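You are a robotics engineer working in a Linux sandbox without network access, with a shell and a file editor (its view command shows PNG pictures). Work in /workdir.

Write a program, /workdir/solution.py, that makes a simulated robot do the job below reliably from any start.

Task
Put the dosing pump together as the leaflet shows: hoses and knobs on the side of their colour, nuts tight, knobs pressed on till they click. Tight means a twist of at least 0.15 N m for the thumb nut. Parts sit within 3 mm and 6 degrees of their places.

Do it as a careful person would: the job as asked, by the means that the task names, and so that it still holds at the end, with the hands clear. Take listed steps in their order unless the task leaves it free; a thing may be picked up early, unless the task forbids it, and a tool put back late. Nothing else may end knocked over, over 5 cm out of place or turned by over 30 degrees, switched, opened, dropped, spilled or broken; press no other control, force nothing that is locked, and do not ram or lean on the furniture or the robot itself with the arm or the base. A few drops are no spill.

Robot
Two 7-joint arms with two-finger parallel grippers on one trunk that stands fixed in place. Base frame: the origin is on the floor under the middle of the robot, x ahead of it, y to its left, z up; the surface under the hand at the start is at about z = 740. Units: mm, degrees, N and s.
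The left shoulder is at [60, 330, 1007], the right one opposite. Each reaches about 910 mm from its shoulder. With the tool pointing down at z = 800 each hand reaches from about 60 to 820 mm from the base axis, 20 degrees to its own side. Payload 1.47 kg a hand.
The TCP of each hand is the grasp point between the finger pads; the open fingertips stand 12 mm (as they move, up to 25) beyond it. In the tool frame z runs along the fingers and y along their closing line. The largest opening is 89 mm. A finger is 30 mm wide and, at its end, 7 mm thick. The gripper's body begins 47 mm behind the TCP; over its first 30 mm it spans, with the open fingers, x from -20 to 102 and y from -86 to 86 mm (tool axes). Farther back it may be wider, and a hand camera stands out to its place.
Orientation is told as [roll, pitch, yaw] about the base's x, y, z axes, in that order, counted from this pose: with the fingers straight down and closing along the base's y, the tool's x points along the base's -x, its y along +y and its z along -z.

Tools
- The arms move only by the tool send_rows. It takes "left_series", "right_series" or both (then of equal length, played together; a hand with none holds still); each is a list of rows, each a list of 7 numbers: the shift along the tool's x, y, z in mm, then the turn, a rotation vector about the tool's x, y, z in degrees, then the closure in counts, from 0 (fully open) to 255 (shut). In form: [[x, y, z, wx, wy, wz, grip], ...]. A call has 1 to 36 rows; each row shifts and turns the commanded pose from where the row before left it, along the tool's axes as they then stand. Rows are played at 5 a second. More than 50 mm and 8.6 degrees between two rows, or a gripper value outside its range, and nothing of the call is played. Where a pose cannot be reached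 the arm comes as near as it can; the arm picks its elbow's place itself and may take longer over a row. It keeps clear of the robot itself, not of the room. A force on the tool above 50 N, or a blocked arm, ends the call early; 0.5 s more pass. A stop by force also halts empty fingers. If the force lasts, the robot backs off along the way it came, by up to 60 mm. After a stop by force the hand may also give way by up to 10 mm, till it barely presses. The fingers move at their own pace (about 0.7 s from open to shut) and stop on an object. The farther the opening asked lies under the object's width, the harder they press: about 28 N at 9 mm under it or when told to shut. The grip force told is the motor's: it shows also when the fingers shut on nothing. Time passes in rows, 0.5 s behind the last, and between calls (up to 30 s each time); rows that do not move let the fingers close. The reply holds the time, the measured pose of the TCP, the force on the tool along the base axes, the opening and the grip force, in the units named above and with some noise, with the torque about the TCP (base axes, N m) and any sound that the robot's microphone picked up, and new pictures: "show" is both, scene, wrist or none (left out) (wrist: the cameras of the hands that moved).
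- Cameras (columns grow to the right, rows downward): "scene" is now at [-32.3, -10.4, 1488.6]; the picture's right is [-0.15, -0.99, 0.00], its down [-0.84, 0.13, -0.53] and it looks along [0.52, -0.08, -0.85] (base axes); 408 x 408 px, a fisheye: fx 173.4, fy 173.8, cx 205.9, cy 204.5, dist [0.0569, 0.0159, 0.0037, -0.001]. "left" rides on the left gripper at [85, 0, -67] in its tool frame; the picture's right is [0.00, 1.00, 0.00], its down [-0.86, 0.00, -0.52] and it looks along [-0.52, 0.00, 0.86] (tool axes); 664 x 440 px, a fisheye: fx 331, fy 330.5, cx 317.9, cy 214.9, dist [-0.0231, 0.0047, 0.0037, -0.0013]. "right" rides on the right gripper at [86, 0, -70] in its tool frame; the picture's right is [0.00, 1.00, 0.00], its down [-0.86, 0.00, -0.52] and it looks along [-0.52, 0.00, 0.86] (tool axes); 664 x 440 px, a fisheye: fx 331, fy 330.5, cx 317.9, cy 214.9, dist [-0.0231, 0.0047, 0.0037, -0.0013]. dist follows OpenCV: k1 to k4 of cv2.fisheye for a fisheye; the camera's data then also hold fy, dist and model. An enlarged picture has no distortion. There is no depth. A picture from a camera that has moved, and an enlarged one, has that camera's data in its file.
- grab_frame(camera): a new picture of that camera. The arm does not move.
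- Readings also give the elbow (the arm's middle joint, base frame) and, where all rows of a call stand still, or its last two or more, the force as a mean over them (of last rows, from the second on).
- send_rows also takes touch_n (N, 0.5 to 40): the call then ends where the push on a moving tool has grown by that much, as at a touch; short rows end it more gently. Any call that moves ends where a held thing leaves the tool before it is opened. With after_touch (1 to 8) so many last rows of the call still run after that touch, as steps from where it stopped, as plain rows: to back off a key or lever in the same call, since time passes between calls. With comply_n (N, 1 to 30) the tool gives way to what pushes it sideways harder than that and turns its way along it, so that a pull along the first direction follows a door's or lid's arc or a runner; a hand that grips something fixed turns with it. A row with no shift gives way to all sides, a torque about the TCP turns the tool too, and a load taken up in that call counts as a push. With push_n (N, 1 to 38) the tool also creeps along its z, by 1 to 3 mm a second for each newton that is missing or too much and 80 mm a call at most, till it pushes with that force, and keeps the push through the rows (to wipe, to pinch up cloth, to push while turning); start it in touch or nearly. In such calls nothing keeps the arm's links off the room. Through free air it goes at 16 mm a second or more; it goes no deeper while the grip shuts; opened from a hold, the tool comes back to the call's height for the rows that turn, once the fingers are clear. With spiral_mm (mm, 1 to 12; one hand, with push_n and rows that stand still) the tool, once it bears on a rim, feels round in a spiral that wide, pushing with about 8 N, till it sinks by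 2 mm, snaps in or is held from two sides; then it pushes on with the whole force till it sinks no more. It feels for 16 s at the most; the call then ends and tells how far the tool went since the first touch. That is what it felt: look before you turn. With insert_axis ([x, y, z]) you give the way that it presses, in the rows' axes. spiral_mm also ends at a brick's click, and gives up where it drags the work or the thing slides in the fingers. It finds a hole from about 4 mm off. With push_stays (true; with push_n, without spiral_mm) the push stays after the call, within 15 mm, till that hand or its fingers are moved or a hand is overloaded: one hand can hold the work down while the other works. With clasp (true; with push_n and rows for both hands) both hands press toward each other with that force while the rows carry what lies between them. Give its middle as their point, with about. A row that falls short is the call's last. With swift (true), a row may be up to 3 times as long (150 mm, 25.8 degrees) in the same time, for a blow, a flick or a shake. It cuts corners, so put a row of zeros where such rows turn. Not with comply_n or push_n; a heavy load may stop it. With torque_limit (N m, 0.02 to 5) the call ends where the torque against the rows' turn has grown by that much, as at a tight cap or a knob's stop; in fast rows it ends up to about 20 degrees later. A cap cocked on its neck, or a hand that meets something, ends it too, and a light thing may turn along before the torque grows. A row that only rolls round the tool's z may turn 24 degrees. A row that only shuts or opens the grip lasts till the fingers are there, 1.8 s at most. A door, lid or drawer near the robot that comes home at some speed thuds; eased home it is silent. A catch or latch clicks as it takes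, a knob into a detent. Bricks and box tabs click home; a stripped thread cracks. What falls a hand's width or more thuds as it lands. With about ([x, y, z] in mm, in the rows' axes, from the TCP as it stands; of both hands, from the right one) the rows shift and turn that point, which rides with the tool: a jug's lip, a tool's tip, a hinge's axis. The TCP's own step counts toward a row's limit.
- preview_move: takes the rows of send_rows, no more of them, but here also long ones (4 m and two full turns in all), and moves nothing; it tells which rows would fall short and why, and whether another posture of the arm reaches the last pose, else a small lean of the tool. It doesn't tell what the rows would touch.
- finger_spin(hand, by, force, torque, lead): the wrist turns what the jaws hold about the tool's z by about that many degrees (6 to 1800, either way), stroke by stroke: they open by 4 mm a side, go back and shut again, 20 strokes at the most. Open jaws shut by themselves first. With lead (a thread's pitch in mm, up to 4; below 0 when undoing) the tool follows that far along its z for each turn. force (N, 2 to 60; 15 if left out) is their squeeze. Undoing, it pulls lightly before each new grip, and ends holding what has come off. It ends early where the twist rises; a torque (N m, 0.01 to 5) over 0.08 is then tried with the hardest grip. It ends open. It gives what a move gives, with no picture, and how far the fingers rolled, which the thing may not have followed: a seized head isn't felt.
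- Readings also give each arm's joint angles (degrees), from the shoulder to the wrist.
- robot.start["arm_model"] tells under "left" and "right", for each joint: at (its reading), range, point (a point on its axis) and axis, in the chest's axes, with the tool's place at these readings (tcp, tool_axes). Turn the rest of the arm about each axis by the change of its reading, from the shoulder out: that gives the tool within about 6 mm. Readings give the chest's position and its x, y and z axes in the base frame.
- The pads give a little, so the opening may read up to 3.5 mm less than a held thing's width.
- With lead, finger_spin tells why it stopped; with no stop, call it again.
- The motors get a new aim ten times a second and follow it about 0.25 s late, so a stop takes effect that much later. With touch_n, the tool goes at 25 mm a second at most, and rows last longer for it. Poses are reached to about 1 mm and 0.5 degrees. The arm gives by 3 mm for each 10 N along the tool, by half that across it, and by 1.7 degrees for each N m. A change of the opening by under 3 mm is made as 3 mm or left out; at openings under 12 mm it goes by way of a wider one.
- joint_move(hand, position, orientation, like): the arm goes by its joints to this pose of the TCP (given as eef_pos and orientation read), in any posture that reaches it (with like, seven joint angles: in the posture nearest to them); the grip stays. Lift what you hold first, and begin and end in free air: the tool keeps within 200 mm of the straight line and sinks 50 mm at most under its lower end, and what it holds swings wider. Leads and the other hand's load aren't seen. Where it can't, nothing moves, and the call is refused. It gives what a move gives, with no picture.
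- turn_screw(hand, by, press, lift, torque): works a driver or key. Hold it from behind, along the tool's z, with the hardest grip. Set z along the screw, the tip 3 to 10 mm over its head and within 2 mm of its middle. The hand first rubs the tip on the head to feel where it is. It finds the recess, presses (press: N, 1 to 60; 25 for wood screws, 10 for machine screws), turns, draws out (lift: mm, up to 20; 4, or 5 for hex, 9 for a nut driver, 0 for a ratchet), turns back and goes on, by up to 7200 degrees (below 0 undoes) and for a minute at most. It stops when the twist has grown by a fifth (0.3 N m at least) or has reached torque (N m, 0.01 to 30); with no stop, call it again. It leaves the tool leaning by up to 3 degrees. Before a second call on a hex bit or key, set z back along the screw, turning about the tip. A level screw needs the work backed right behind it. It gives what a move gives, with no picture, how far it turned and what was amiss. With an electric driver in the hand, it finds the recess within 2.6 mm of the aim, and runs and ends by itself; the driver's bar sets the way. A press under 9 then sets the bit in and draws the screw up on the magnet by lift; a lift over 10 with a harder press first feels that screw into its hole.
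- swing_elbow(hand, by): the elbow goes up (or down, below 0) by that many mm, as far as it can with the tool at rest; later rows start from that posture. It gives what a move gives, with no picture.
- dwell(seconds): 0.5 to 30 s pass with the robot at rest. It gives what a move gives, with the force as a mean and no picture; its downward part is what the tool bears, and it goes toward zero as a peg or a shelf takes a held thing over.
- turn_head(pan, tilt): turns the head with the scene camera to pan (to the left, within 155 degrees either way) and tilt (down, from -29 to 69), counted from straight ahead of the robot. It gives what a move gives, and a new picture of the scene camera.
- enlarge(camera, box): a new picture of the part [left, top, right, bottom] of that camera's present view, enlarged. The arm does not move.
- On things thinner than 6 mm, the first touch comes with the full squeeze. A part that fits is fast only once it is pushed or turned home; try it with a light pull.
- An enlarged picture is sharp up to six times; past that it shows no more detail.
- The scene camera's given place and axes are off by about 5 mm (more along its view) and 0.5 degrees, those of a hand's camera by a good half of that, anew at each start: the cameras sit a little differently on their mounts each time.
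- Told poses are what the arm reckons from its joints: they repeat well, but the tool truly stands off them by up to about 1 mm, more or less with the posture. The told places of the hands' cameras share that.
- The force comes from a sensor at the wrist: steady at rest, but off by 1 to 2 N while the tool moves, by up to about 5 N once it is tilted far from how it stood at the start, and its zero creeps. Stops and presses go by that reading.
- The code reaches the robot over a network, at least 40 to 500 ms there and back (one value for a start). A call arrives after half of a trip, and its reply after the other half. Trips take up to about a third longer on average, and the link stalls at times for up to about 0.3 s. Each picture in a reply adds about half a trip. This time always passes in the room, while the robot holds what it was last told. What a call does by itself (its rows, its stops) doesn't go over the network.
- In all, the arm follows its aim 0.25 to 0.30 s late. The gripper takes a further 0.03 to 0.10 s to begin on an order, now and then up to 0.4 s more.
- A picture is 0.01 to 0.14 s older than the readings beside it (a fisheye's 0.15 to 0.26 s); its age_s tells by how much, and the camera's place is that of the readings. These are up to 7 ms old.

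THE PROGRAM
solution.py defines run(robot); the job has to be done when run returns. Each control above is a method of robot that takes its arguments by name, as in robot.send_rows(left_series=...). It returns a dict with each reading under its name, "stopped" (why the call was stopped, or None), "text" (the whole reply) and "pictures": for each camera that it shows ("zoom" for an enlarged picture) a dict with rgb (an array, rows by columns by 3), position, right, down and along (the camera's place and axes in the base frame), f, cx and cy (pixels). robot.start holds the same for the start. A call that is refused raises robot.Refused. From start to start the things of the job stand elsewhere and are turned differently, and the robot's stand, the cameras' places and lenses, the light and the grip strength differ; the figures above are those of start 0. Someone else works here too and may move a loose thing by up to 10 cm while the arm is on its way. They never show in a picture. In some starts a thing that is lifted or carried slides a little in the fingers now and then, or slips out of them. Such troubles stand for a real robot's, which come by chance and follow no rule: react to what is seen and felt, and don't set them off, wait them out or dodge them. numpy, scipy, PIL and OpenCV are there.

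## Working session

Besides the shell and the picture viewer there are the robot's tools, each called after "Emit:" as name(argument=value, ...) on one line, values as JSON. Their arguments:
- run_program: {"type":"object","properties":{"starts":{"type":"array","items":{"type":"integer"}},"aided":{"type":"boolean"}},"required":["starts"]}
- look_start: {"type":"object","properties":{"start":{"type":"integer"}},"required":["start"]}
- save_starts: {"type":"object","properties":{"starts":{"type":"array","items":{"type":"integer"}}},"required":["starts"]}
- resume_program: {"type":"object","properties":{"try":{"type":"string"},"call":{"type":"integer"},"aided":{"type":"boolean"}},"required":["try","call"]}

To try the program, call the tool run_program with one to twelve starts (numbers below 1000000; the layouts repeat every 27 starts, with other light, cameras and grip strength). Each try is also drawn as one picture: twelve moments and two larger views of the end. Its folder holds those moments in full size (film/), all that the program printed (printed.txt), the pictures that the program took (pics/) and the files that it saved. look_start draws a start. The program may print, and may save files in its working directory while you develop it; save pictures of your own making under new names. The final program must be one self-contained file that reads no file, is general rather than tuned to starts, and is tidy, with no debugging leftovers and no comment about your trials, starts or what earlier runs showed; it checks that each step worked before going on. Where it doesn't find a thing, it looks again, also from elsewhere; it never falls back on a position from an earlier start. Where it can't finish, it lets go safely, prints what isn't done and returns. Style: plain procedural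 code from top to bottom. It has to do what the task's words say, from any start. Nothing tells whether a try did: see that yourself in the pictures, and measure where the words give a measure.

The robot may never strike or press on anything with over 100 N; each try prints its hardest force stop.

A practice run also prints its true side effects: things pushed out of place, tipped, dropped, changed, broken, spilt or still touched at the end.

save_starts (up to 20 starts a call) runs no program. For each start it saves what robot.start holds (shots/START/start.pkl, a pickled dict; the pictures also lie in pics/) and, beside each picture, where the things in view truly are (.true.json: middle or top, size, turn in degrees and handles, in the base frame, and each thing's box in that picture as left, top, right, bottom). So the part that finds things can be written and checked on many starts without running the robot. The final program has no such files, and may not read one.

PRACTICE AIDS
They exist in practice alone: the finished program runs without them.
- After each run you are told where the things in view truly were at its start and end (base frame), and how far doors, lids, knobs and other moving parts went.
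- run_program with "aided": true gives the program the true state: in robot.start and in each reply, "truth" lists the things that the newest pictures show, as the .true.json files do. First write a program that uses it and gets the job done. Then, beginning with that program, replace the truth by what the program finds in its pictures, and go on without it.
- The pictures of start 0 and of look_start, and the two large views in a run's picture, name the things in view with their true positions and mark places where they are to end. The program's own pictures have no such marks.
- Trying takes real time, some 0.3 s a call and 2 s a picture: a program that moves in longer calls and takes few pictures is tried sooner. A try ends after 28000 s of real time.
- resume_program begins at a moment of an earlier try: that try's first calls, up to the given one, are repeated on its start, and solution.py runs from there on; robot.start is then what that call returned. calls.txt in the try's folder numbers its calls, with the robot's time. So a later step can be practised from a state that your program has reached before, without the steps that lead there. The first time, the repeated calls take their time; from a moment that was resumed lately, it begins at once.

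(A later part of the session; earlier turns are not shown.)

Emit:
run_program(starts=[4,16,11,0,3,13,14,20,21,24,31,38], aided=true)

```text
start 4: the program ran to its end; ended at 385 s after 334 calls; force stops 0; side effects: none; picture: runs/012_start4/film.png
truly, at the start (base frame, mm): dosing pump middle [540.0, -33.0, 792.0], turned 86.0 degrees; pump rotor middle [515.0, 170.0, 756.0], turned -90.0 degrees; pump roller middle [495.0, 235.0, 753.0], turned -90.0 degrees; pump roller middle [545.0, 235.0, 753.0], turned -90.0 degrees; yellow pump hose middle [632.0, 185.0, 755.0], turned -90.0 degrees; pump cover middle [635.0, 300.0, 765.0], turned -90.0 degrees; pump rotor middle [515.0, -250.0, 756.0], turned -90.0 degrees; pump roller middle [495.0, -315.0, 753.0], turned -90.0 degrees; pump roller middle [545.0, -315.0, 753.0], turned -90.0 degrees; blue pump hose middle [632.0, -265.0, 755.0], turned -90.0 degrees; pump cover middle [635.0, -380.0, 765.0], turned -90.0 degrees; thumb nut middle [500.0, 285.0, 750.0], turned -90.0 degrees; yellow speed knob middle [535.0, 335.0, 753.0], turned -90.0 degrees; thumb nut middle [500.0, -365.0, 750.0], turned -90.0 degrees; blue speed knob middle [535.0, -415.0, 753.0], turned -90.0 degrees; brown detergent tray middle [580.0, 245.0, 746.0], turned -90.0 degrees
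truly, at the end (base frame, mm): dosing pump middle [540.0, -33.0, 792.0], turned 86.0 degrees; pump rotor middle [515.0, 170.0, 756.0], turned -90.0 degrees; pump roller middle [495.0, 235.0, 753.0], turned -84.0 degrees; pump roller middle [546.0, 235.0, 753.0], turned -80.0 degrees; yellow pump hose middle [720.0, 13.0, 751.0], turned -83.0 degrees; pump cover middle [725.0, 83.0, 765.0], turned -51.0 degrees; pump rotor middle [515.0, -250.0, 756.0], turned -90.0 degrees; pump roller middle [495.0, -315.0, 753.0], turned -95.0 degrees; pump roller middle [545.0, -315.0, 753.0], turned -95.0 degrees; blue pump hose middle [632.0, -265.0, 755.0], turned -90.0 degrees; pump cover middle [635.0, -381.0, 765.0], turned -90.0 degrees; thumb nut middle [500.0, 285.0, 750.0], turned -87.0 degrees; yellow speed knob middle [535.0, 335.0, 753.0], turned -92.0 degrees; thumb nut middle [500.0, -365.0, 750.0], turned -85.0 degrees; blue speed knob middle [535.0, -415.0, 753.0], turned -88.0 degrees; brown rinse aid tray middle [580.0, -325.0, 746.0], turned -90.0 degrees
.]
[260]    grip [ 2. -5. 35.] yaw -20 tilt 0 open 19.6 at [635.0, -380.0, 765.0]
[262]    up [ 2. -5. 36.] yaw -20 tilt 0 open 19.6 at [635.0, -380.0, 878.0]
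[267]    over [ 3. -5. 35.] yaw -20 tilt 0 open 19.6 at [509.0, 30.0, 878.0]
[270]    hover [ 2. -5. 35.] yaw -20 tilt 0 open 19.6 at [509.0, 29.0, 878.0]
[275]    back [ 1. -5. 36.] yaw -20 tilt 0 open 19.6 at [635.0, -380.0, 878.0]
[277]    down [ 1. -4. 35.] yaw -20 tilt 0 open 19.6 at [635.0, -380.0, 768.0]
[280] == nut left [500. 285. 744.]
[292]    grip [-0. -1. 21.] yaw -79 tilt 0 open 24.4 at [500.0, 286.0, 751.0]
[294]    up [ 1. -0. 21.] yaw -79 tilt 0 open 24.4 at [500.0, 285.0, 864.0]
[296]    over [-1.  0. 22.] yaw -79 tilt 0 open 24.4 at [514.0, 29.0, 863.0]
[299]    hover [-1. -1. 21.] yaw -79 tilt 0 open 24.4 at [514.0, 30.0, 864.0]
[302]    back [ 1. -0. 22.] yaw -80 tilt 0 open 24.4 at [500.0, 285.0, 863.0]
[304]    down [-0. -0. 21.] yaw -80 tilt 0 open 24.4 at [500.0, 285.0, 753.0]
[307] == nut right [ 500. -365.  744.]
[317]    grip [-0. -0. 21.] yaw -80 tilt 0 open 24.4 at [500.0, -365.0, 751.0]
[319]    up [ 1. -0. 22.] yaw -80 tilt 0 open 24.4 at [500.0, -365.0, 864.0]
[321]    over [-0.  0. 21.] yaw -80 tilt 0 open 24.4 at [506.0, -91.0, 863.0]
[324]    hover [ 0.  0. 21.] yaw -80 tilt 0 open 24.4 at [506.0, -91.0, 864.0]
[327]    back [ 0.  0. 21.] yaw -73 tilt 0 open 24.4 at [500.0, -365.0, 863.0]
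[329]    down [-0. -0. 21.] yaw -73 tilt 0 open 24.4 at [500.0, -365.0, 754.0]
[332] == knob left [535. 335. 744.]
[344]    grip [ 0. -0. 21.] yaw -100 tilt 0 open 21.6 at [535.0, 335.0, 753.0]
[345]    up [ 0. -0. 21.] yaw -100 tilt 0 open 21.6 at [535.0, 335.0, 866.0]
[348]    over [ 1. -0. 21.] yaw -100 tilt 0 open 21.6 at [515.0, 28.0, 866.0]
[351]    hover [ 0. -1. 21.] yaw -100 tilt 0 open 21.6 at [515.0, 29.0, 866.0]
[354]    back [ 0. -1. 21.] yaw -100 tilt 0 open 21.6 at [536.0, 335.0, 866.0]
[356]    down [ 0. -0. 21.] yaw -100 tilt 0 open 21.6 at [535.0, 335.0, 756.0]
[359] == knob right [ 535. -415.  744.]
[370]    grip [ 0.  0. 21.] yaw -80 tilt 0 open 21.6 at [535.0, -415.0, 753.0]
[372]    up [ 1.  0. 21.] yaw -80 tilt 0 open 21.6 at [535.0, -415.0, 866.0]
[375]    over [ 0. -0. 22.] yaw -80 tilt 0 open 21.6 at [506.0, -90.0, 866.0]
[377]    hover [ 0.  1. 21.] yaw -80 tilt 0 open 21.6 at [506.0, -91.0, 866.0]
[380]    back [-0.  1. 21.] yaw -80 tilt 0 open 21.6 at [535.0, -416.0, 866.0]
[382]    down [ 1.  0. 21.] yaw -80 tilt 0 open 21.6 at [536.0, -415.0, 756.0]

start 16: the program ran to its end; ended at 365 s after 335 calls; force stops 0; side effects: none; picture: runs/012_start16/film.png
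truly, at the start (base frame, mm): dosing pump middle [541.0, -14.0, 792.0], turned 161.0 degrees; pump rotor middle [525.0, 221.0, 756.0], turned -85.0 degrees; pump roller middle [500.0, 284.0, 753.0], turned -85.0 degrees; pump roller middle [550.0, 288.0, 753.0], turned -85.0 degrees; yellow pump hose middle [641.0, 245.0, 755.0], turned -85.0 degrees; pump cover middle [634.0, 360.0, 765.0], turned -85.0 degrees; pump rotor middle [533.0, -212.0, 756.0], turned -99.0 degrees; pump roller middle [503.0, -273.0, 753.0], turned -99.0 degrees; pump roller middle [552.0, -281.0, 753.0], turned -99.0 degrees; blue pump hose middle [646.0, -245.0, 755.0], turned -99.0 degrees; pump cover middle [631.0, -359.0, 765.0], turned -99.0 degrees; thumb nut middle [501.0, 334.0, 750.0], turned -85.0 degrees; yellow speed knob middle [532.0, 387.0, 753.0], turned -85.0 degrees; thumb nut middle [500.0, -323.0, 750.0], turned -99.0 degrees; blue speed knob middle [527.0, -378.0, 753.0], turned -99.0 degrees; brown rinse aid tray middle [585.0, -296.0, 746.0], turned -99.0 degrees
truly, at the end (base frame, mm): dosing pump middle [541.0, -14.0, 792.0], turned 161.0 degrees; pump rotor middle [525.0, 220.0, 756.0], turned -85.0 degrees; pump roller middle [501.0, 285.0, 753.0], turned -80.0 degrees; pump roller middle [550.0, 289.0, 753.0], turned -80.0 degrees; yellow pump hose middle [641.0, 246.0, 755.0], turned -85.0 degrees; pump cover middle [633.0, 361.0, 765.0], turned -84.0 degrees; pump rotor middle [533.0, -212.0, 756.0], turned -99.0 degrees; pump roller middle [503.0, -273.0, 753.0], turned -104.0 degrees; pump roller middle [552.0, -281.0, 753.0], turned -104.0 degrees; blue pump hose middle [647.0, -246.0, 755.0], turned -99.0 degrees; pump cover middle [631.0,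 -359.0, 765.0], turned -100.0 degrees; thumb nut middle [500.0, 335.0, 750.0], turned -80.0 degrees; yellow speed knob middle [532.0, 388.0, 753.0], turned -87.0 degrees; thumb nut middle [500.0, -323.0, 750.0], turned -102.0 degrees; blue speed knob middle [527.0, -378.0, 753.0], turned -101.0 degrees; brown rinse aid tray middle [585.0, -296.0, 746.0], turned -99.0 degrees
. 35.] yaw -160 tilt 0 open 19.5 at [631.0, -360.0, 765.0]
[247]    up [ 1.  5. 35.] yaw -160 tilt 0 open 19.5 at [631.0, -360.0, 879.0]
[250]    over [ 1.  4. 35.] yaw -160 tilt 0 open 19.5 at [586.0, -66.0, 878.0]
[253]    hover [ 1.  4. 35.] yaw -160 tilt 0 open 19.5 at [586.0, -66.0, 878.0]
[256]    back [ 2.  5. 35.] yaw -160 tilt 0 open 19.5 at [631.0, -359.0, 878.0]
[258]    down [ 2.  5. 35.] yaw -160 tilt 0 open 19.5 at [631.0, -360.0, 769.0]
[261] == nut left [501. 334. 744.]
[272]    grip [ 0. -1. 21.] yaw -80 tilt 0 open 24.5 at [501.0, 335.0, 751.0]
[274]    up [ 0. -1. 21.] yaw -79 tilt 0 open 24.5 at [501.0, 335.0, 864.0]
[277]    over [ 0. -1. 21.] yaw -79 tilt 0 open 24.5 at [476.0, -22.0, 864.0]
[280]    hover [-0. -1. 21.] yaw -79 tilt 0 open 24.5 at [475.0, -22.0, 864.0]
[283]    back [ 0. -1. 21.] yaw -72 tilt 0 open 24.5 at [501.0, 335.0, 864.0]
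[285]    down [ 0. -1. 22.] yaw -72 tilt 0 open 24.5 at [501.0, 335.0, 753.0]
[288] == nut right [ 500. -323.  744.]
[297]    grip [ 0.  0. 21.] yaw -101 tilt 0 open 24.5 at [500.0, -323.0, 751.0]
[298]    up [-0. -0. 21.] yaw -101 tilt 0 open 24.5 at [499.0, -323.0, 864.0]
[301]    over [-0. -1. 22.] yaw -101 tilt 0 open 24.5 at [474.0, -23.0, 863.0]
[304]    hover [-0. -0. 22.] yaw -101 tilt 0 open 24.5 at [474.0, -23.0, 863.0]
[307]    back [-1. -0. 21.] yaw -101 tilt 0 open 24.5 at [500.0, -323.0, 864.0]
[309]    down [-1.  0. 21.] yaw -101 tilt 0 open 24.5 at [500.0, -323.0, 754.0]
[312] == knob left [532. 387. 744.]
[322]    grip [ 1. -1. 21.] yaw -101 tilt 0 open 21.5 at [532.0, 388.0, 753.0]
[324]    up [ 1. -1. 20.] yaw -101 tilt 0 open 21.5 at [532.0, 388.0, 867.0]
[327]    over [ 0. -0. 22.] yaw -101 tilt 0 open 21.5 at [475.0, -22.0, 866.0]
[330]    hover [ 0. -1. 21.] yaw -101 tilt 0 open 21.5 at [475.0, -22.0, 866.0]
[334]    back [-0. -0. 21.] yaw -101 tilt 0 open 21.5 at [532.0, 388.0, 866.0]
[335]    down [ 0. -1. 21.] yaw -101 tilt 0 open 21.5 at [532.0, 388.0, 756.0]
[338] == knob right [ 527. -378.  744.]
[349]    grip [ 1.  0. 21.] yaw -100 tilt 0 open 21.5 at [527.0, -378.0, 753.0]
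[351]    up [ 0. -0. 21.] yaw -100 tilt 0 open 21.5 at [527.0, -378.0, 866.0]
[354]    over [ 0.  1. 20.] yaw -100 tilt 0 open 21.5 at [475.0, -23.0, 866.0]
[357]    hover [ 0.  1. 21.] yaw -100 tilt 0 open 21.5 at [475.0, -23.0, 866.0]
[360]    back [-0.  0. 23.] yaw -103 tilt 0 open 21.5 at [527.0, -378.0, 865.0]
[362]    down [ 0.  0. 22.] yaw -103 tilt 0 open 21.5 at [527.0, -378.0, 755.0]

start 11: the program ran to its end; ended at 409 s after 334 calls; force stops 0; side effects: none; picture: runs/012_start11/film.png
truly, at the start (base frame, mm): dosing pump middle [499.0, -37.0, 792.0], turned -164.0 degrees; pump rotor middle [529.0, 159.0, 756.0], turned -80.0 degrees; pump roller middle [497.0, 219.0, 753.0], turned -80.0 degrees; pump roller middle [547.0, 228.0, 753.0], turned -80.0 degrees; yellow pump hose middle [642.0, 194.0, 755.0], turned -80.0 degrees; pump cover middle [624.0, 308.0, 765.0], turned -80.0 degrees; pump rotor middle [527.0, -244.0, 756.0], turned -99.0 degrees; pump roller middle [497.0, -305.0, 753.0], turned -99.0 degrees; pump roller middle [547.0, -313.0, 753.0], turned -99.0 degrees; blue pump hose middle [641.0, -277.0, 755.0], turned -99.0 degrees; pump cover middle [625.0, -391.0, 765.0], turned -99.0 degrees; thumb nut middle [493.0, 269.0, 750.0], turned -80.0 degrees; yellow speed knob middle [519.0, 325.0, 753.0], turned -80.0 degrees; thumb nut middle [494.0, -355.0, 750.0], turned -99.0 degrees; blue speed knob middle [521.0, -410.0, 753.0], turned -99.0 degrees; brown detergent tray middle [579.0, 244.0, 746.0], turned -80.0 degrees
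truly, at the end (base frame, mm): dosing pump middle [499.0, -37.0, 792.0], turned -164.0 degrees; pump rotor middle [529.0, 159.0, 756.0], turned -80.0 degrees; pump roller middle [497.0, 218.0, 753.0], turned -89.0 degrees; pump roller middle [546.0, 228.0, 753.0], turned -85.0 degrees; yellow pump hose middle [643.0, 194.0, 755.0], turned -80.0 degrees; pump cover middle [624.0, 308.0, 765.0], turned -81.0 degrees; pump rotor middle [526.0, -244.0, 756.0], turned -99.0 degrees; pump roller middle [497.0, -305.0, 753.0], turned -102.0 degrees; pump roller middle [547.0, -313.0, 753.0], turned -103.0 degrees; blue pump hose middle [641.0, -278.0, 755.0], turned -99.0 degrees; pump cover middle [626.0, -389.0, 765.0], turned -95.0 degrees; thumb nut middle [494.0, 268.0, 750.0], turned -77.0 degrees; yellow speed knob middle [518.0, 325.0, 753.0], turned -78.0 degrees; thumb nut middle [494.0, -355.0, 750.0], turned -104.0 degrees; blue speed knob middle [521.0, -410.0, 753.0], turned -97.0 degrees; brown rinse aid tray middle [580.0, -328.0, 746.0], turned -99.0 degrees
grip [ 3.  4. 35.] yaw -140 tilt 0 open 19.6 at [625.0, -391.0, 765.0]
[275]    up [ 4.  4. 34.] yaw -140 tilt 0 open 19.6 at [625.0, -391.0, 879.0]
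[279]    over [ 2.  3. 35.] yaw -140 tilt 0 open 19.6 at [566.0, -53.0, 878.0]
[282]    hover [ 3.  4. 35.] yaw -140 tilt 0 open 19.6 at [566.0, -54.0, 878.0]
[285]    back [ 2.  4. 37.] yaw -137 tilt 3 open 19.6 at [625.0, -391.0, 877.0]
[287]    down [ 2.  3. 36.] yaw -137 tilt 3 open 19.6 at [624.0, -391.0, 768.0]
[290] == nut left [493. 269. 744.]
[302]    grip [ 0.  1. 21.] yaw -79 tilt 0 open 24.4 at [493.0, 269.0, 751.0]
[304]    up [ 1.  1. 21.] yaw -79 tilt 0 open 24.4 at [493.0, 269.0, 864.0]
[308]    over [ 0.  1. 22.] yaw -79 tilt 0 open 24.4 at [449.0, -83.0, 863.0]
[310]    hover [ 0.  0. 21.] yaw -79 tilt 0 open 24.4 at [449.0, -82.0, 863.0]
[315]    back [ 0.  0. 21.] yaw -79 tilt 0 open 24.4 at [494.0, 268.0, 863.0]
[317]    down [ 1.  0. 21.] yaw -79 tilt 0 open 24.4 at [494.0, 268.0, 753.0]
[320] == nut right [ 494. -355.  744.]
[332]    grip [-1.  0. 21.] yaw -101 tilt 0 open 24.4 at [494.0, -355.0, 751.0]
[334]    up [-0.  0. 21.] yaw -101 tilt 0 open 24.4 at [494.0, -355.0, 864.0]
[337]    over [ 1. -1. 21.] yaw -100 tilt 0 open 24.4 at [449.0, -81.0, 863.0]
[340]    hover [ 0. -0. 22.] yaw -101 tilt 0 open 24.4 at [449.0, -82.0, 863.0]
[343]    back [-0. -0. 22.] yaw -101 tilt 0 open 24.4 at [494.0, -355.0, 863.0]
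[345]    down [-0. -0. 22.] yaw -107 tilt 0 open 24.4 at [494.0, -355.0, 753.0]
[348] == knob left [519. 325. 744.]
[360]    grip [-0.  1. 21.] yaw -80 tilt 0 open 21.6 at [519.0, 324.0, 753.0]
[362]    up [-0. -0. 21.] yaw -80 tilt 0 open 21.6 at [519.0, 325.0, 866.0]
[366]    over [-0.  0. 21.] yaw -80 tilt 0 open 21.6 at [449.0, -83.0, 866.0]
[369]    hover [-0.  1. 21.] yaw -80 tilt 0 open 21.6 at [448.0, -83.0, 866.0]
[373]    back [-0. -0. 21.] yaw -80 tilt 0 open 21.6 at [518.0, 325.0, 867.0]
[375]    down [-0.  0. 21.] yaw -80 tilt 0 open 21.6 at [518.0, 325.0, 756.0]
[379] == knob right [ 521. -410.  744.]
[392]    grip [-0. -0. 21.] yaw -80 tilt 0 open 21.6 at [521.0, -410.0, 753.0]
[394]    up [ 0. -0. 20.] yaw -80 tilt 0 open 21.6 at [521.0, -410.0, 867.0]
[397]    over [ 1. -1. 21.] yaw -80 tilt 0 open 21.6 at [450.0, -82.0, 866.0]
[400]    hover [ 0. -0. 21.] yaw -80 tilt 0 open 21.6 at [450.0, -83.0, 866.0]
[403]    back [-1.  0. 21.] yaw -80 tilt 0 open 21.6 at [521.0, -410.0, 866.0]
[406]    down [-0.  0. 21.] yaw -79 tilt 0 open 21.6 at [521.0, -410.0, 756.0]

start 0: the program ran to its end; ended at 462 s after 335 calls; force stops 0; side effects: none; picture: runs/012_start0/film.png
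truly, at the start (base frame, mm): dosing pump middle [592.0, 54.0, 792.0], turned -157.0 degrees; pump rotor middle [527.0, 258.0, 756.0], turned -84.0 degrees; pump roller middle [500.0, 321.0, 753.0], turned -84.0 degrees; pump roller middle [550.0, 326.0, 753.0], turned -84.0 degrees; yellow pump hose middle [642.0, 285.0, 755.0], turned -84.0 degrees; pump cover middle [633.0, 399.0, 765.0], turned -84.0 degrees; pump rotor middle [515.0, -150.0, 756.0], turned -90.0 degrees; pump roller middle [495.0, -215.0, 753.0], turned -90.0 degrees; pump roller middle [545.0, -215.0, 753.0], turned -90.0 degrees; blue pump hose middle [632.0, -165.0, 755.0], turned -90.0 degrees; pump cover middle [635.0, -280.0, 765.0], turned -90.0 degrees; thumb nut middle [500.0, 371.0, 750.0], turned -84.0 degrees; yellow speed knob middle [530.0, 424.0, 753.0], turned -84.0 degrees; thumb nut middle [500.0, -265.0, 750.0], turned -90.0 degrees; blue speed knob middle [535.0, -315.0, 753.0], turned -90.0 degrees; brown rinse aid tray middle [580.0, -225.0, 746.0], turned -90.0 degrees
truly, at the end (base frame, mm): dosing pump middle [592.0, 54.0, 792.0], turned -157.0 degrees; pump rotor middle [528.0, 258.0, 756.0], turned -83.0 degrees; pump roller middle [500.0, 321.0, 753.0], turned -78.0 degrees; pump roller middle [549.0, 327.0, 753.0], turned -79.0 degrees; yellow pump hose middle [643.0, 285.0, 755.0], turned -84.0 degrees; pump cover middle [632.0, 392.0, 765.0], turned -86.0 degrees; pump rotor middle [516.0, -150.0, 756.0], turned -90.0 degrees; pump roller middle [495.0, -215.0, 753.0], turned -96.0 degrees; pump roller middle [545.0, -215.0, 753.0], turned -96.0 degrees; blue pump hose middle [632.0, -165.0, 755.0], turned -90.0 degrees; pump cover middle [635.0, -280.0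, 765.0], turned -88.0 degrees; thumb nut middle [585.0, 398.0, 750.0], turned -85.0 degrees; yellow speed knob middle [530.0, 427.0, 753.0], turned -86.0 degrees; thumb nut middle [499.0, -265.0, 750.0], turned -94.0 degrees; blue speed knob middle [535.0, -315.0, 753.0], turned -92.0 degrees; brown rinse aid tray middle [580.0, -225.0, 746.0], turned -90.0 degrees
4. 36.] yaw -140 tilt 0 open 19.6 at [550.0, -2.0, 878.0]
[322]    back [ 3.  3. 36.] yaw -140 tilt 0 open 19.6 at [635.0, -280.0, 877.0]
[326]    down [ 3.  4. 36.] yaw -140 tilt 0 open 19.6 at [636.0, -280.0, 769.0]
[330] == nut left [500. 371. 744.]
[340] MOVED at 25 [85. 27.  0.] {'name': 'thumb nut', 'centre': [585.0, 398.0, 750.0], 'size': [25.0, 25.0, 13.0], 'yaw': -85.0, 'tilt': 0, 'foot_top_z': [744.0, 757.0]}
[351]    > send_rows ["stopped in row 3 (left hand): the force on the tool changed by as much as was asked; the commanded pose now lies on the row's line, as far along as the tool got"]
[353]    grip [ 1. -0. 47.] yaw -80 tilt 0 open 0.0 at [585.0, 398.0, 750.0]
[354]    > send_rows ['stopped in row 1 (left hand): the held thing left the tool; the commanded pose is now the measured one']
[354]    up [-0. -0. 53.] yaw -80 tilt 0 open 0.0 at [585.0, 398.0, 750.0]
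[361]    LOST [  0.  -0. 185.] yaw -80 tilt 0 open 87.6 at [585.0, 398.0, 750.0]
[361] == nut right [ 500. -265.  744.]
[376]    grip [-0.  0. 21.] yaw -100 tilt 0 open 24.4 at [500.0, -265.0, 751.0]
[379]    up [-0.  0. 22.] yaw -100 tilt 0 open 24.4 at [499.0, -265.0, 864.0]
[382]    over [-0. -1. 22.] yaw -101 tilt 0 open 24.4 at [548.0, 3.0, 863.0]
[385]    hover [-1.  0. 22.] yaw -101 tilt 0 open 24.4 at [548.0, 2.0, 863.0]
[389]    back [-1.  0. 22.] yaw -101 tilt 0 open 24.4 at [499.0, -266.0, 864.0]
[391]    down [-1. -0. 22.] yaw -101 tilt 0 open 24.4 at [499.0, -265.0, 753.0]
[395] == knob left [530. 424. 744.]
[409]    grip [ 1. -0. 21.] yaw -101 tilt 0 open 21.6 at [530.0, 425.0, 753.0]
[412]    up [ 0. -1. 21.] yaw -101 tilt 0 open 21.6 at [530.0, 425.0, 866.0]
[416]    over [-0.  0. 21.] yaw -100 tilt 0 open 21.6 at [549.0, 3.0, 866.0]
[420]    hover [ 0.  0. 21.] yaw -100 tilt 0 open 21.6 at [549.0, 3.0, 866.0]
[424]    back [ 0. -1. 21.] yaw -101 tilt 0 open 21.6 at [530.0, 425.0, 866.0]
[426]    down [ 0. -1. 21.] yaw -101 tilt 0 open 21.6 at [530.0, 425.0, 756.0]
[430] == knob right [ 535. -315.  744.]
[443]    grip [-0. -0. 21.] yaw -100 tilt 0 open 21.6 at [535.0, -315.0, 753.0]
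[445]    up [ 0. -0. 21.] yaw -100 tilt 0 open 21.6 at [535.0, -315.0, 866.0]
[449]    over [-1. -0. 21.] yaw -100 tilt 0 open 21.6 at [548.0, 3.0, 866.0]
[452]    hover [ 0. -0. 21.] yaw -100 tilt 0 open 21.6 at [548.0, 3.0, 866.0]
[455]    back [ 0.  0. 21.] yaw -100 tilt 0 open 21.6 at [535.0, -315.0, 866.0]
[458]    down [ 0.  0. 21.] yaw -101 tilt 0 open 21.6 at [535.0, -315.0, 756.0]

start 3: the program ran to its end; ended at 402 s after 334 calls; force stops 0; side effects: none; picture: runs/012_start3/film.png
truly, at the start (base frame, mm): dosing pump middle [596.0, -46.0, 792.0], turned 78.0 degrees; pump rotor middle [518.0, 173.0, 756.0], turned -88.0 degrees; pump roller middle [495.0, 237.0, 753.0], turned -88.0 degrees; pump roller middle [545.0, 239.0, 753.0], turned -88.0 degrees; yellow pump hose middle [635.0, 193.0, 755.0], turned -88.0 degrees; pump cover middle [633.0, 308.0, 765.0], turned -88.0 degrees; pump rotor middle [515.0, -250.0, 756.0], turned -90.0 degrees; pump roller middle [495.0, -315.0, 753.0], turned -90.0 degrees; pump roller middle [545.0, -315.0, 753.0], turned -90.0 degrees; blue pump hose middle [632.0, -265.0, 755.0], turned -90.0 degrees; pump cover middle [635.0, -380.0, 765.0], turned -90.0 degrees; thumb nut middle [498.0, 287.0, 750.0], turned -88.0 degrees; yellow speed knob middle [531.0, 339.0, 753.0], turned -88.0 degrees; thumb nut middle [500.0, -365.0, 750.0], turned -90.0 degrees; blue speed knob middle [535.0, -415.0, 753.0], turned -90.0 degrees; brown rinse aid tray middle [580.0, -325.0, 746.0], turned -90.0 degrees
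truly, at the end (base frame, mm): dosing pump middle [596.0, -46.0, 792.0], turned 78.0 degrees; pump rotor middle [519.0, 174.0, 756.0], turned -88.0 degrees; pump roller middle [495.0, 237.0, 753.0], turned -83.0 degrees; pump roller middle [545.0, 240.0, 753.0], turned -83.0 degrees; pump cover middle [733.0, 109.0, 772.0], turned -45.0 degrees; pump rotor middle [515.0, -250.0, 756.0], turned -90.0 degrees; pump roller middle [495.0, -316.0, 753.0], turned -94.0 degrees; pump roller middle [545.0, -315.0, 753.0], turned -94.0 degrees; blue pump hose middle [633.0, -265.0, 755.0], turned -90.0 degrees; pump cover middle [635.0, -379.0, 765.0], turned -89.0 degrees; thumb nut middle [498.0, 287.0, 750.0], turned -82.0 degrees; yellow speed knob middle [531.0, 339.0, 753.0], turned -86.0 degrees; thumb nut middle [500.0, -365.0, 750.0], turned -87.0 degrees; blue speed knob middle [535.0, -415.0, 753.0], turned -89.0 degrees; brown rinse aid tray middle [580.0, -325.0, 746.0], turned -90.0 degrees; spray rose middle [540.0, -655.0, 754.0], turned -90.0 degrees
.  744.]
[269]    grip [ 1. -5. 35.] yaw -20 tilt 0 open 19.6 at [635.0, -380.0, 765.0]
[270]    up [ 1. -5. 35.] yaw -20 tilt 0 open 19.6 at [635.0, -379.0, 878.0]
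[276]    over [ 0. -4. 36.] yaw -20 tilt 0 open 19.6 at [575.0, 18.0, 878.0]
[278]    hover [ 0. -4. 35.] yaw -20 tilt 0 open 19.6 at [575.0, 19.0, 878.0]
[283]    back [ 2. -5. 35.] yaw -20 tilt 0 open 19.6 at [635.0, -379.0, 879.0]
[285]    down [ 1. -4. 36.] yaw -20 tilt 0 open 19.6 at [635.0, -380.0, 768.0]
[288] == nut left [498. 287. 744.]
[300]    grip [ 0. -0. 21.] yaw -79 tilt 0 open 24.4 at [498.0, 287.0, 751.0]
[302]    up [ 0.  0. 22.] yaw -79 tilt 0 open 24.4 at [498.0, 287.0, 864.0]
[306]    over [ 1. -0. 20.] yaw -76 tilt 0 open 24.4 at [555.0, -99.0, 866.0]
[308]    hover [ 0. -1. 19.] yaw -76 tilt 0 open 24.4 at [555.0, -98.0, 866.0]
[312]    back [ 0.  0. 19.] yaw -76 tilt 0 open 24.4 at [498.0, 287.0, 866.0]
[314]    down [-0. -0. 19.] yaw -77 tilt 0 open 24.4 at [498.0, 287.0, 756.0]
[317] == nut right [ 500. -365.  744.]
[328]    grip [ 0. -0. 21.] yaw -79 tilt 0 open 24.4 at [500.0, -365.0, 751.0]
[330]    up [-0. -0. 22.] yaw -79 tilt 0 open 24.4 at [500.0, -365.0, 864.0]
[333]    over [-1.  0. 21.] yaw -79 tilt 0 open 24.4 at [579.0, 18.0, 863.0]
[336]    hover [-0.  0. 22.] yaw -79 tilt 0 open 24.4 at [579.0, 18.0, 863.0]
[340]    back [ 0. -0. 22.] yaw -79 tilt 0 open 24.4 at [500.0, -365.0, 863.0]
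[342]    down [-1.  0. 22.] yaw -79 tilt 0 open 24.4 at [500.0, -365.0, 753.0]
[345] == knob left [531. 339. 744.]
[357]    grip [ 0. -1. 21.] yaw -79 tilt 0 open 21.6 at [531.0, 340.0, 753.0]
[358]    up [ 1. -1. 21.] yaw -79 tilt 0 open 21.6 at [531.0, 340.0, 866.0]
[362]    over [ 0.  0. 22.] yaw -79 tilt 0 open 21.6 at [554.0, -98.0, 865.0]
[365]    hover [ 0. -1. 21.] yaw -79 tilt 0 open 21.6 at [554.0, -97.0, 866.0]
[369]    back [ 0. -0. 21.] yaw -79 tilt 0 open 21.6 at [531.0, 339.0, 866.0]
[371]    down [ 0. -0. 21.] yaw -79 tilt 0 open 21.6 at [531.0, 339.0, 756.0]
[374] == knob right [ 535. -415.  744.]
[385]    grip [-0.  0. 21.] yaw -80 tilt 0 open 21.6 at [535.0, -415.0, 753.0]
[387]    up [ 1.  1. 21.] yaw -80 tilt 0 open 21.6 at [535.0, -415.0, 866.0]
[391]    over [-0. -0. 20.] yaw -80 tilt 0 open 21.6 at [579.0, 18.0, 866.0]
[394]    hover [-0.  0. 21.] yaw -80 tilt 0 open 21.6 at [579.0, 19.0, 866.0]
[397]    back [ 0.  1. 21.] yaw -80 tilt 0 open 21.6 at [535.0, -416.0, 866.0]
[399]    down [-0. -0. 21.] yaw -80 tilt 0 open 21.6 at [535.0, -415.0, 756.0]

start 13: the program ran to its end; ended at 396 s after 344 calls; force stops 0; side effects: none; picture: runs/012_start13/film.png
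truly, at the start (base frame, mm): dosing pump middle [561.0, -56.0, 792.0], turned 166.0 degrees; pump rotor middle [515.0, 170.0, 756.0], turned -90.0 degrees; pump roller middle [495.0, 235.0, 753.0], turned -90.0 degrees; pump roller middle [545.0, 235.0, 753.0], turned -90.0 degrees; yellow pump hose middle [632.0, 185.0, 755.0], turned -90.0 degrees; pump cover middle [635.0, 300.0, 765.0], turned -90.0 degrees; pump rotor middle [524.0, -246.0, 756.0], turned -96.0 degrees; pump roller middle [497.0, -308.0, 753.0], turned -96.0 degrees; pump roller middle [547.0, -313.0, 753.0], turned -96.0 degrees; blue pump hose middle [639.0, -273.0, 755.0], turned -96.0 degrees; pump cover middle [630.0, -388.0, 765.0], turned -96.0 degrees; thumb nut middle [500.0, 285.0, 750.0], turned -90.0 degrees; yellow speed knob middle [535.0, 335.0, 753.0], turned -90.0 degrees; thumb nut middle [497.0, -358.0, 750.0], turned -96.0 degrees; blue speed knob middle [527.0, -412.0, 753.0], turned -96.0 degrees; brown detergent tray middle [580.0, 245.0, 746.0], turned -90.0 degrees
truly, at the end (base frame, mm): dosing pump middle [561.0, -56.0, 792.0], turned 166.0 degrees; pump rotor middle [515.0, 170.0, 756.0], turned -90.0 degrees; pump roller middle [494.0, 235.0, 753.0], turned -84.0 degrees; pump roller middle [545.0, 235.0, 753.0], turned -84.0 degrees; yellow pump hose middle [632.0, 186.0, 755.0], turned -90.0 degrees; pump cover middle [634.0, 300.0, 765.0], turned -90.0 degrees; pump rotor middle [560.0, -262.0, 756.0], turned -94.0 degrees; pump roller middle [498.0, -308.0, 753.0], turned -102.0 degrees; pump roller middle [547.0, -314.0, 753.0], turned -89.0 degrees; blue pump hose middle [638.0, -273.0, 755.0], turned -96.0 degrees; pump cover middle [630.0, -388.0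, 765.0], turned -97.0 degrees; thumb nut middle [500.0, 285.0, 750.0], turned -86.0 degrees; yellow speed knob middle [535.0, 336.0, 753.0], turned -92.0 degrees; thumb nut middle [497.0, -358.0, 750.0], turned -99.0 degrees; blue speed knob middle [527.0, -412.0, 753.0], turned -94.0 degrees; brown rinse aid tray middle [581.0, -327.0, 746.0], turned -96.0 degrees
. 36.] yaw -160 tilt 0 open 19.5 at [631.0, -388.0, 765.0]
[269]    up [ 2.  5. 35.] yaw -160 tilt 0 open 19.5 at [630.0, -388.0, 878.0]
[274]    over [ 3.  5. 36.] yaw -160 tilt 0 open 19.5 at [612.0, -106.0, 877.0]
[276]    hover [ 3.  5. 35.] yaw -160 tilt 0 open 19.5 at [612.0, -106.0, 878.0]
[280]    back [ 2.  5. 35.] yaw -160 tilt 0 open 19.5 at [630.0, -389.0, 878.0]
[282]    down [ 2.  5. 36.] yaw -161 tilt 0 open 19.5 at [630.0, -389.0, 768.0]
[285] == nut left [500. 285. 744.]
[298]    grip [-0. -1. 20.] yaw -80 tilt 0 open 24.5 at [500.0, 286.0, 751.0]
[299]    up [ 0. -1. 21.] yaw -80 tilt 0 open 24.5 at [500.0, 286.0, 864.0]
[302]    over [-0. -0. 20.] yaw -79 tilt 0 open 24.5 at [496.0, -70.0, 864.0]
[305]    hover [-0. -0. 21.] yaw -79 tilt 0 open 24.5 at [496.0, -70.0, 864.0]
[309]    back [ 0.  0. 22.] yaw -79 tilt 0 open 24.5 at [500.0, 285.0, 864.0]
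[311]    down [-0.  0. 20.] yaw -79 tilt 0 open 24.5 at [500.0, 285.0, 754.0]
[314] == nut right [ 497. -358.  744.]
[326]    grip [ 0.  0. 21.] yaw -100 tilt 0 open 24.5 at [497.0, -358.0, 751.0]
[327]    up [ 0.  1. 21.] yaw -100 tilt 0 open 24.5 at [497.0, -359.0, 863.0]
[330]    over [-0.  1. 22.] yaw -101 tilt 0 open 24.5 at [612.0, -100.0, 863.0]
[333]    hover [-0.  1. 22.] yaw -101 tilt 0 open 24.5 at [612.0, -100.0, 863.0]
[336]    back [ 0.  0. 21.] yaw -100 tilt 0 open 24.5 at [497.0, -358.0, 864.0]
[338]    down [-0.  0. 22.] yaw -100 tilt 0 open 24.5 at [497.0, -358.0, 753.0]
[341] == knob left [535. 335. 744.]
[352]    grip [ 0. -1. 21.] yaw -100 tilt 0 open 21.5 at [535.0, 335.0, 753.0]
[354]    up [ 0. -0. 20.] yaw -100 tilt 0 open 21.5 at [535.0, 335.0, 866.0]
[358]    over [ 0.  0. 21.] yaw -101 tilt 0 open 21.5 at [496.0, -71.0, 866.0]
[360]    hover [-0. -1. 21.] yaw -101 tilt 0 open 21.5 at [496.0, -70.0, 866.0]
[364]    back [ 0. -1. 22.] yaw -100 tilt 0 open 21.5 at [535.0, 336.0, 866.0]
[366]    down [ 0. -1. 22.] yaw -101 tilt 0 open 21.5 at [535.0, 336.0, 756.0]
[369] == knob right [ 527. -412.  744.]
[380]    grip [ 0.  0. 21.] yaw -80 tilt 0 open 21.5 at [527.0, -412.0, 753.0]
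[382]    up [ 0. -0. 21.] yaw -80 tilt 0 open 21.5 at [527.0, -412.0, 866.0]
[385]    over [-0.  1. 22.] yaw -80 tilt 0 open 21.5 at [612.0, -100.0, 865.0]
[388]    hover [ 0.  1. 22.] yaw -80 tilt 0 open 21.5 at [612.0, -100.0, 865.0]
[391]    back [ 1. -0. 22.] yaw -79 tilt 0 open 21.5 at [527.0, -412.0, 865.0]
[393]    down [ 0.  0. 21.] yaw -79 tilt 0 open 21.5 at [527.0, -412.0, 756.0]

start 14: the program ran to its end; ended at 449 s after 317 calls; force stops 0; side effects: none; picture: runs/012_start14/film.png
truly, at the start (base frame, mm): dosing pump middle [511.0, -89.0, 792.0], turned -19.0 degrees; pump rotor middle [515.0, 120.0, 756.0], turned -90.0 degrees; pump roller middle [495.0, 185.0, 753.0], turned -90.0 degrees; pump roller middle [545.0, 185.0, 753.0], turned -90.0 degrees; yellow pump hose middle [632.0, 135.0, 755.0], turned -90.0 degrees; pump cover middle [635.0, 250.0, 765.0], turned -90.0 degrees; pump rotor middle [527.0, -296.0, 756.0], turned -100.0 degrees; pump roller middle [496.0, -356.0, 753.0], turned -100.0 degrees; pump roller middle [546.0, -365.0, 753.0], turned -100.0 degrees; blue pump hose middle [640.0, -331.0, 755.0], turned -100.0 degrees; pump cover middle [623.0, -445.0, 765.0], turned -100.0 degrees; thumb nut middle [500.0, 235.0, 750.0], turned -90.0 degrees; yellow speed knob middle [535.0, 285.0, 753.0], turned -90.0 degrees; thumb nut middle [493.0, -407.0, 750.0], turned -100.0 degrees; blue speed knob middle [519.0, -462.0, 753.0], turned -100.0 degrees; brown detergent tray middle [580.0, 195.0, 746.0], turned -90.0 degrees
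truly, at the end (base frame, mm): dosing pump middle [511.0, -89.0, 792.0], turned -19.0 degrees; pump rotor middle [515.0, 120.0, 756.0], turned -90.0 degrees; pump roller middle [545.0, 218.0, 753.0], turned -88.0 degrees; pump roller middle [544.0, 185.0, 753.0], turned -85.0 degrees; yellow pump hose middle [632.0, 136.0, 755.0], turned -90.0 degrees; pump cover middle [634.0, 251.0, 765.0], turned -91.0 degrees; pump rotor middle [526.0, -296.0, 756.0], turned -100.0 degrees; pump roller middle [496.0, -356.0, 753.0], turned -104.0 degrees; pump roller middle [545.0, -365.0, 753.0], turned -105.0 degrees; blue pump hose middle [640.0, -331.0, 755.0], turned -100.0 degrees; pump cover middle [623.0, -445.0, 765.0], turned -99.0 degrees; thumb nut middle [500.0, 235.0, 750.0], turned -88.0 degrees; yellow speed knob middle [535.0, 285.0, 753.0], turned -88.0 degrees; thumb nut middle [493.0, -407.0, 750.0], turned -96.0 degrees; blue speed knob middle [517.0, -463.0, 753.0], turned -98.0 degrees; brown rinse aid tray middle [578.0, -381.0, 746.0], turned -100.0 degrees
.]
[296]    grip [ 5. -0. 35.] yaw -80 tilt 0 open 19.6 at [623.0, -446.0, 765.0]
[298]    up [ 5. -1. 35.] yaw -80 tilt 0 open 19.6 at [623.0, -445.0, 878.0]
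[302]    over [ 5. -1. 36.] yaw -79 tilt 0 open 19.6 at [465.0, -36.0, 878.0]
[306]    hover [ 5. -1. 36.] yaw -79 tilt 0 open 19.6 at [465.0, -36.0, 878.0]
[310]    back [ 4. -1. 36.] yaw -79 tilt 0 open 19.6 at [623.0, -445.0, 878.0]
[313]    down [ 5. -1. 36.] yaw -79 tilt 0 open 19.6 at [623.0, -445.0, 768.0]
[316] == nut left [500. 235. 744.]
[330]    grip [ 0.  0. 22.] yaw -80 tilt 0 open 24.4 at [500.0, 235.0, 750.0]
[332]    up [ 0.  0. 22.] yaw -80 tilt 0 open 24.4 at [500.0, 235.0, 863.0]
[336]    over [-0. -0. 23.] yaw -80 tilt 0 open 24.4 at [577.0, -80.0, 862.0]
[339]    hover [ 0.  0. 22.] yaw -80 tilt 0 open 24.4 at [577.0, -80.0, 863.0]
[343]    back [ 1. -1. 22.] yaw -80 tilt 0 open 24.4 at [500.0, 235.0, 863.0]
[345]    down [-0.  0. 21.] yaw -80 tilt 0 open 24.4 at [500.0, 235.0, 753.0]
[349] == nut right [ 493. -407.  744.]
[363]    grip [-0.  0. 21.] yaw -79 tilt 0 open 24.4 at [493.0, -407.0, 751.0]
[365]    up [ 0.  0. 21.] yaw -79 tilt 0 open 24.4 at [492.0, -407.0, 863.0]
[369]    over [ 0. -0. 22.] yaw -79 tilt 0 open 24.4 at [578.0, -80.0, 863.0]
[372]    hover [-1.  1. 22.] yaw -79 tilt 0 open 24.4 at [577.0, -81.0, 863.0]
[376]    back [ 0.  0. 21.] yaw -79 tilt 0 open 24.4 at [493.0, -407.0, 864.0]
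[378]    down [-1.  0. 21.] yaw -79 tilt 0 open 24.4 at [493.0, -407.0, 754.0]
[382] == knob left [535. 285. 744.]
[396]    grip [ 0.  0. 21.] yaw -80 tilt 0 open 21.6 at [535.0, 285.0, 753.0]
[399]    up [ 0.  0. 21.] yaw -80 tilt 0 open 21.6 at [535.0, 285.0, 866.0]
[403]    over [-0.  0. 21.] yaw -79 tilt 0 open 21.6 at [577.0, -80.0, 866.0]
[406]    hover [-0.  0. 21.] yaw -79 tilt 0 open 21.6 at [577.0, -80.0, 866.0]
[410]    back [-1. -0. 22.] yaw -79 tilt 0 open 21.6 at [534.0, 285.0, 866.0]
[413]    down [-0.  0. 21.] yaw -79 tilt 0 open 21.6 at [535.0, 285.0, 756.0]
[417] == knob right [ 519. -462.  744.]
[429]    grip [-0.  1. 21.] yaw -79 tilt 0 open 21.6 at [518.0, -463.0, 753.0]
[431]    up [-0.  1. 21.] yaw -79 tilt 0 open 21.6 at [518.0, -462.0, 866.0]
[435]    over [-1.  0. 21.] yaw -80 tilt 0 open 21.6 at [577.0, -81.0, 866.0]
[439]    hover [-1.  0. 21.] yaw -80 tilt 0 open 21.6 at [577.0, -81.0, 866.0]
[443]    back [-0. -0. 22.] yaw -79 tilt 0 open 21.6 at [519.0, -462.0, 866.0]
[445]    down [-0.  0. 20.] yaw -79 tilt 0 open 21.6 at [518.0, -462.0, 756.0]

start 20: the program ran to its end; ended at 511 s after 319 calls; force stops 0; side effects: none; picture: runs/012_start20/film.png
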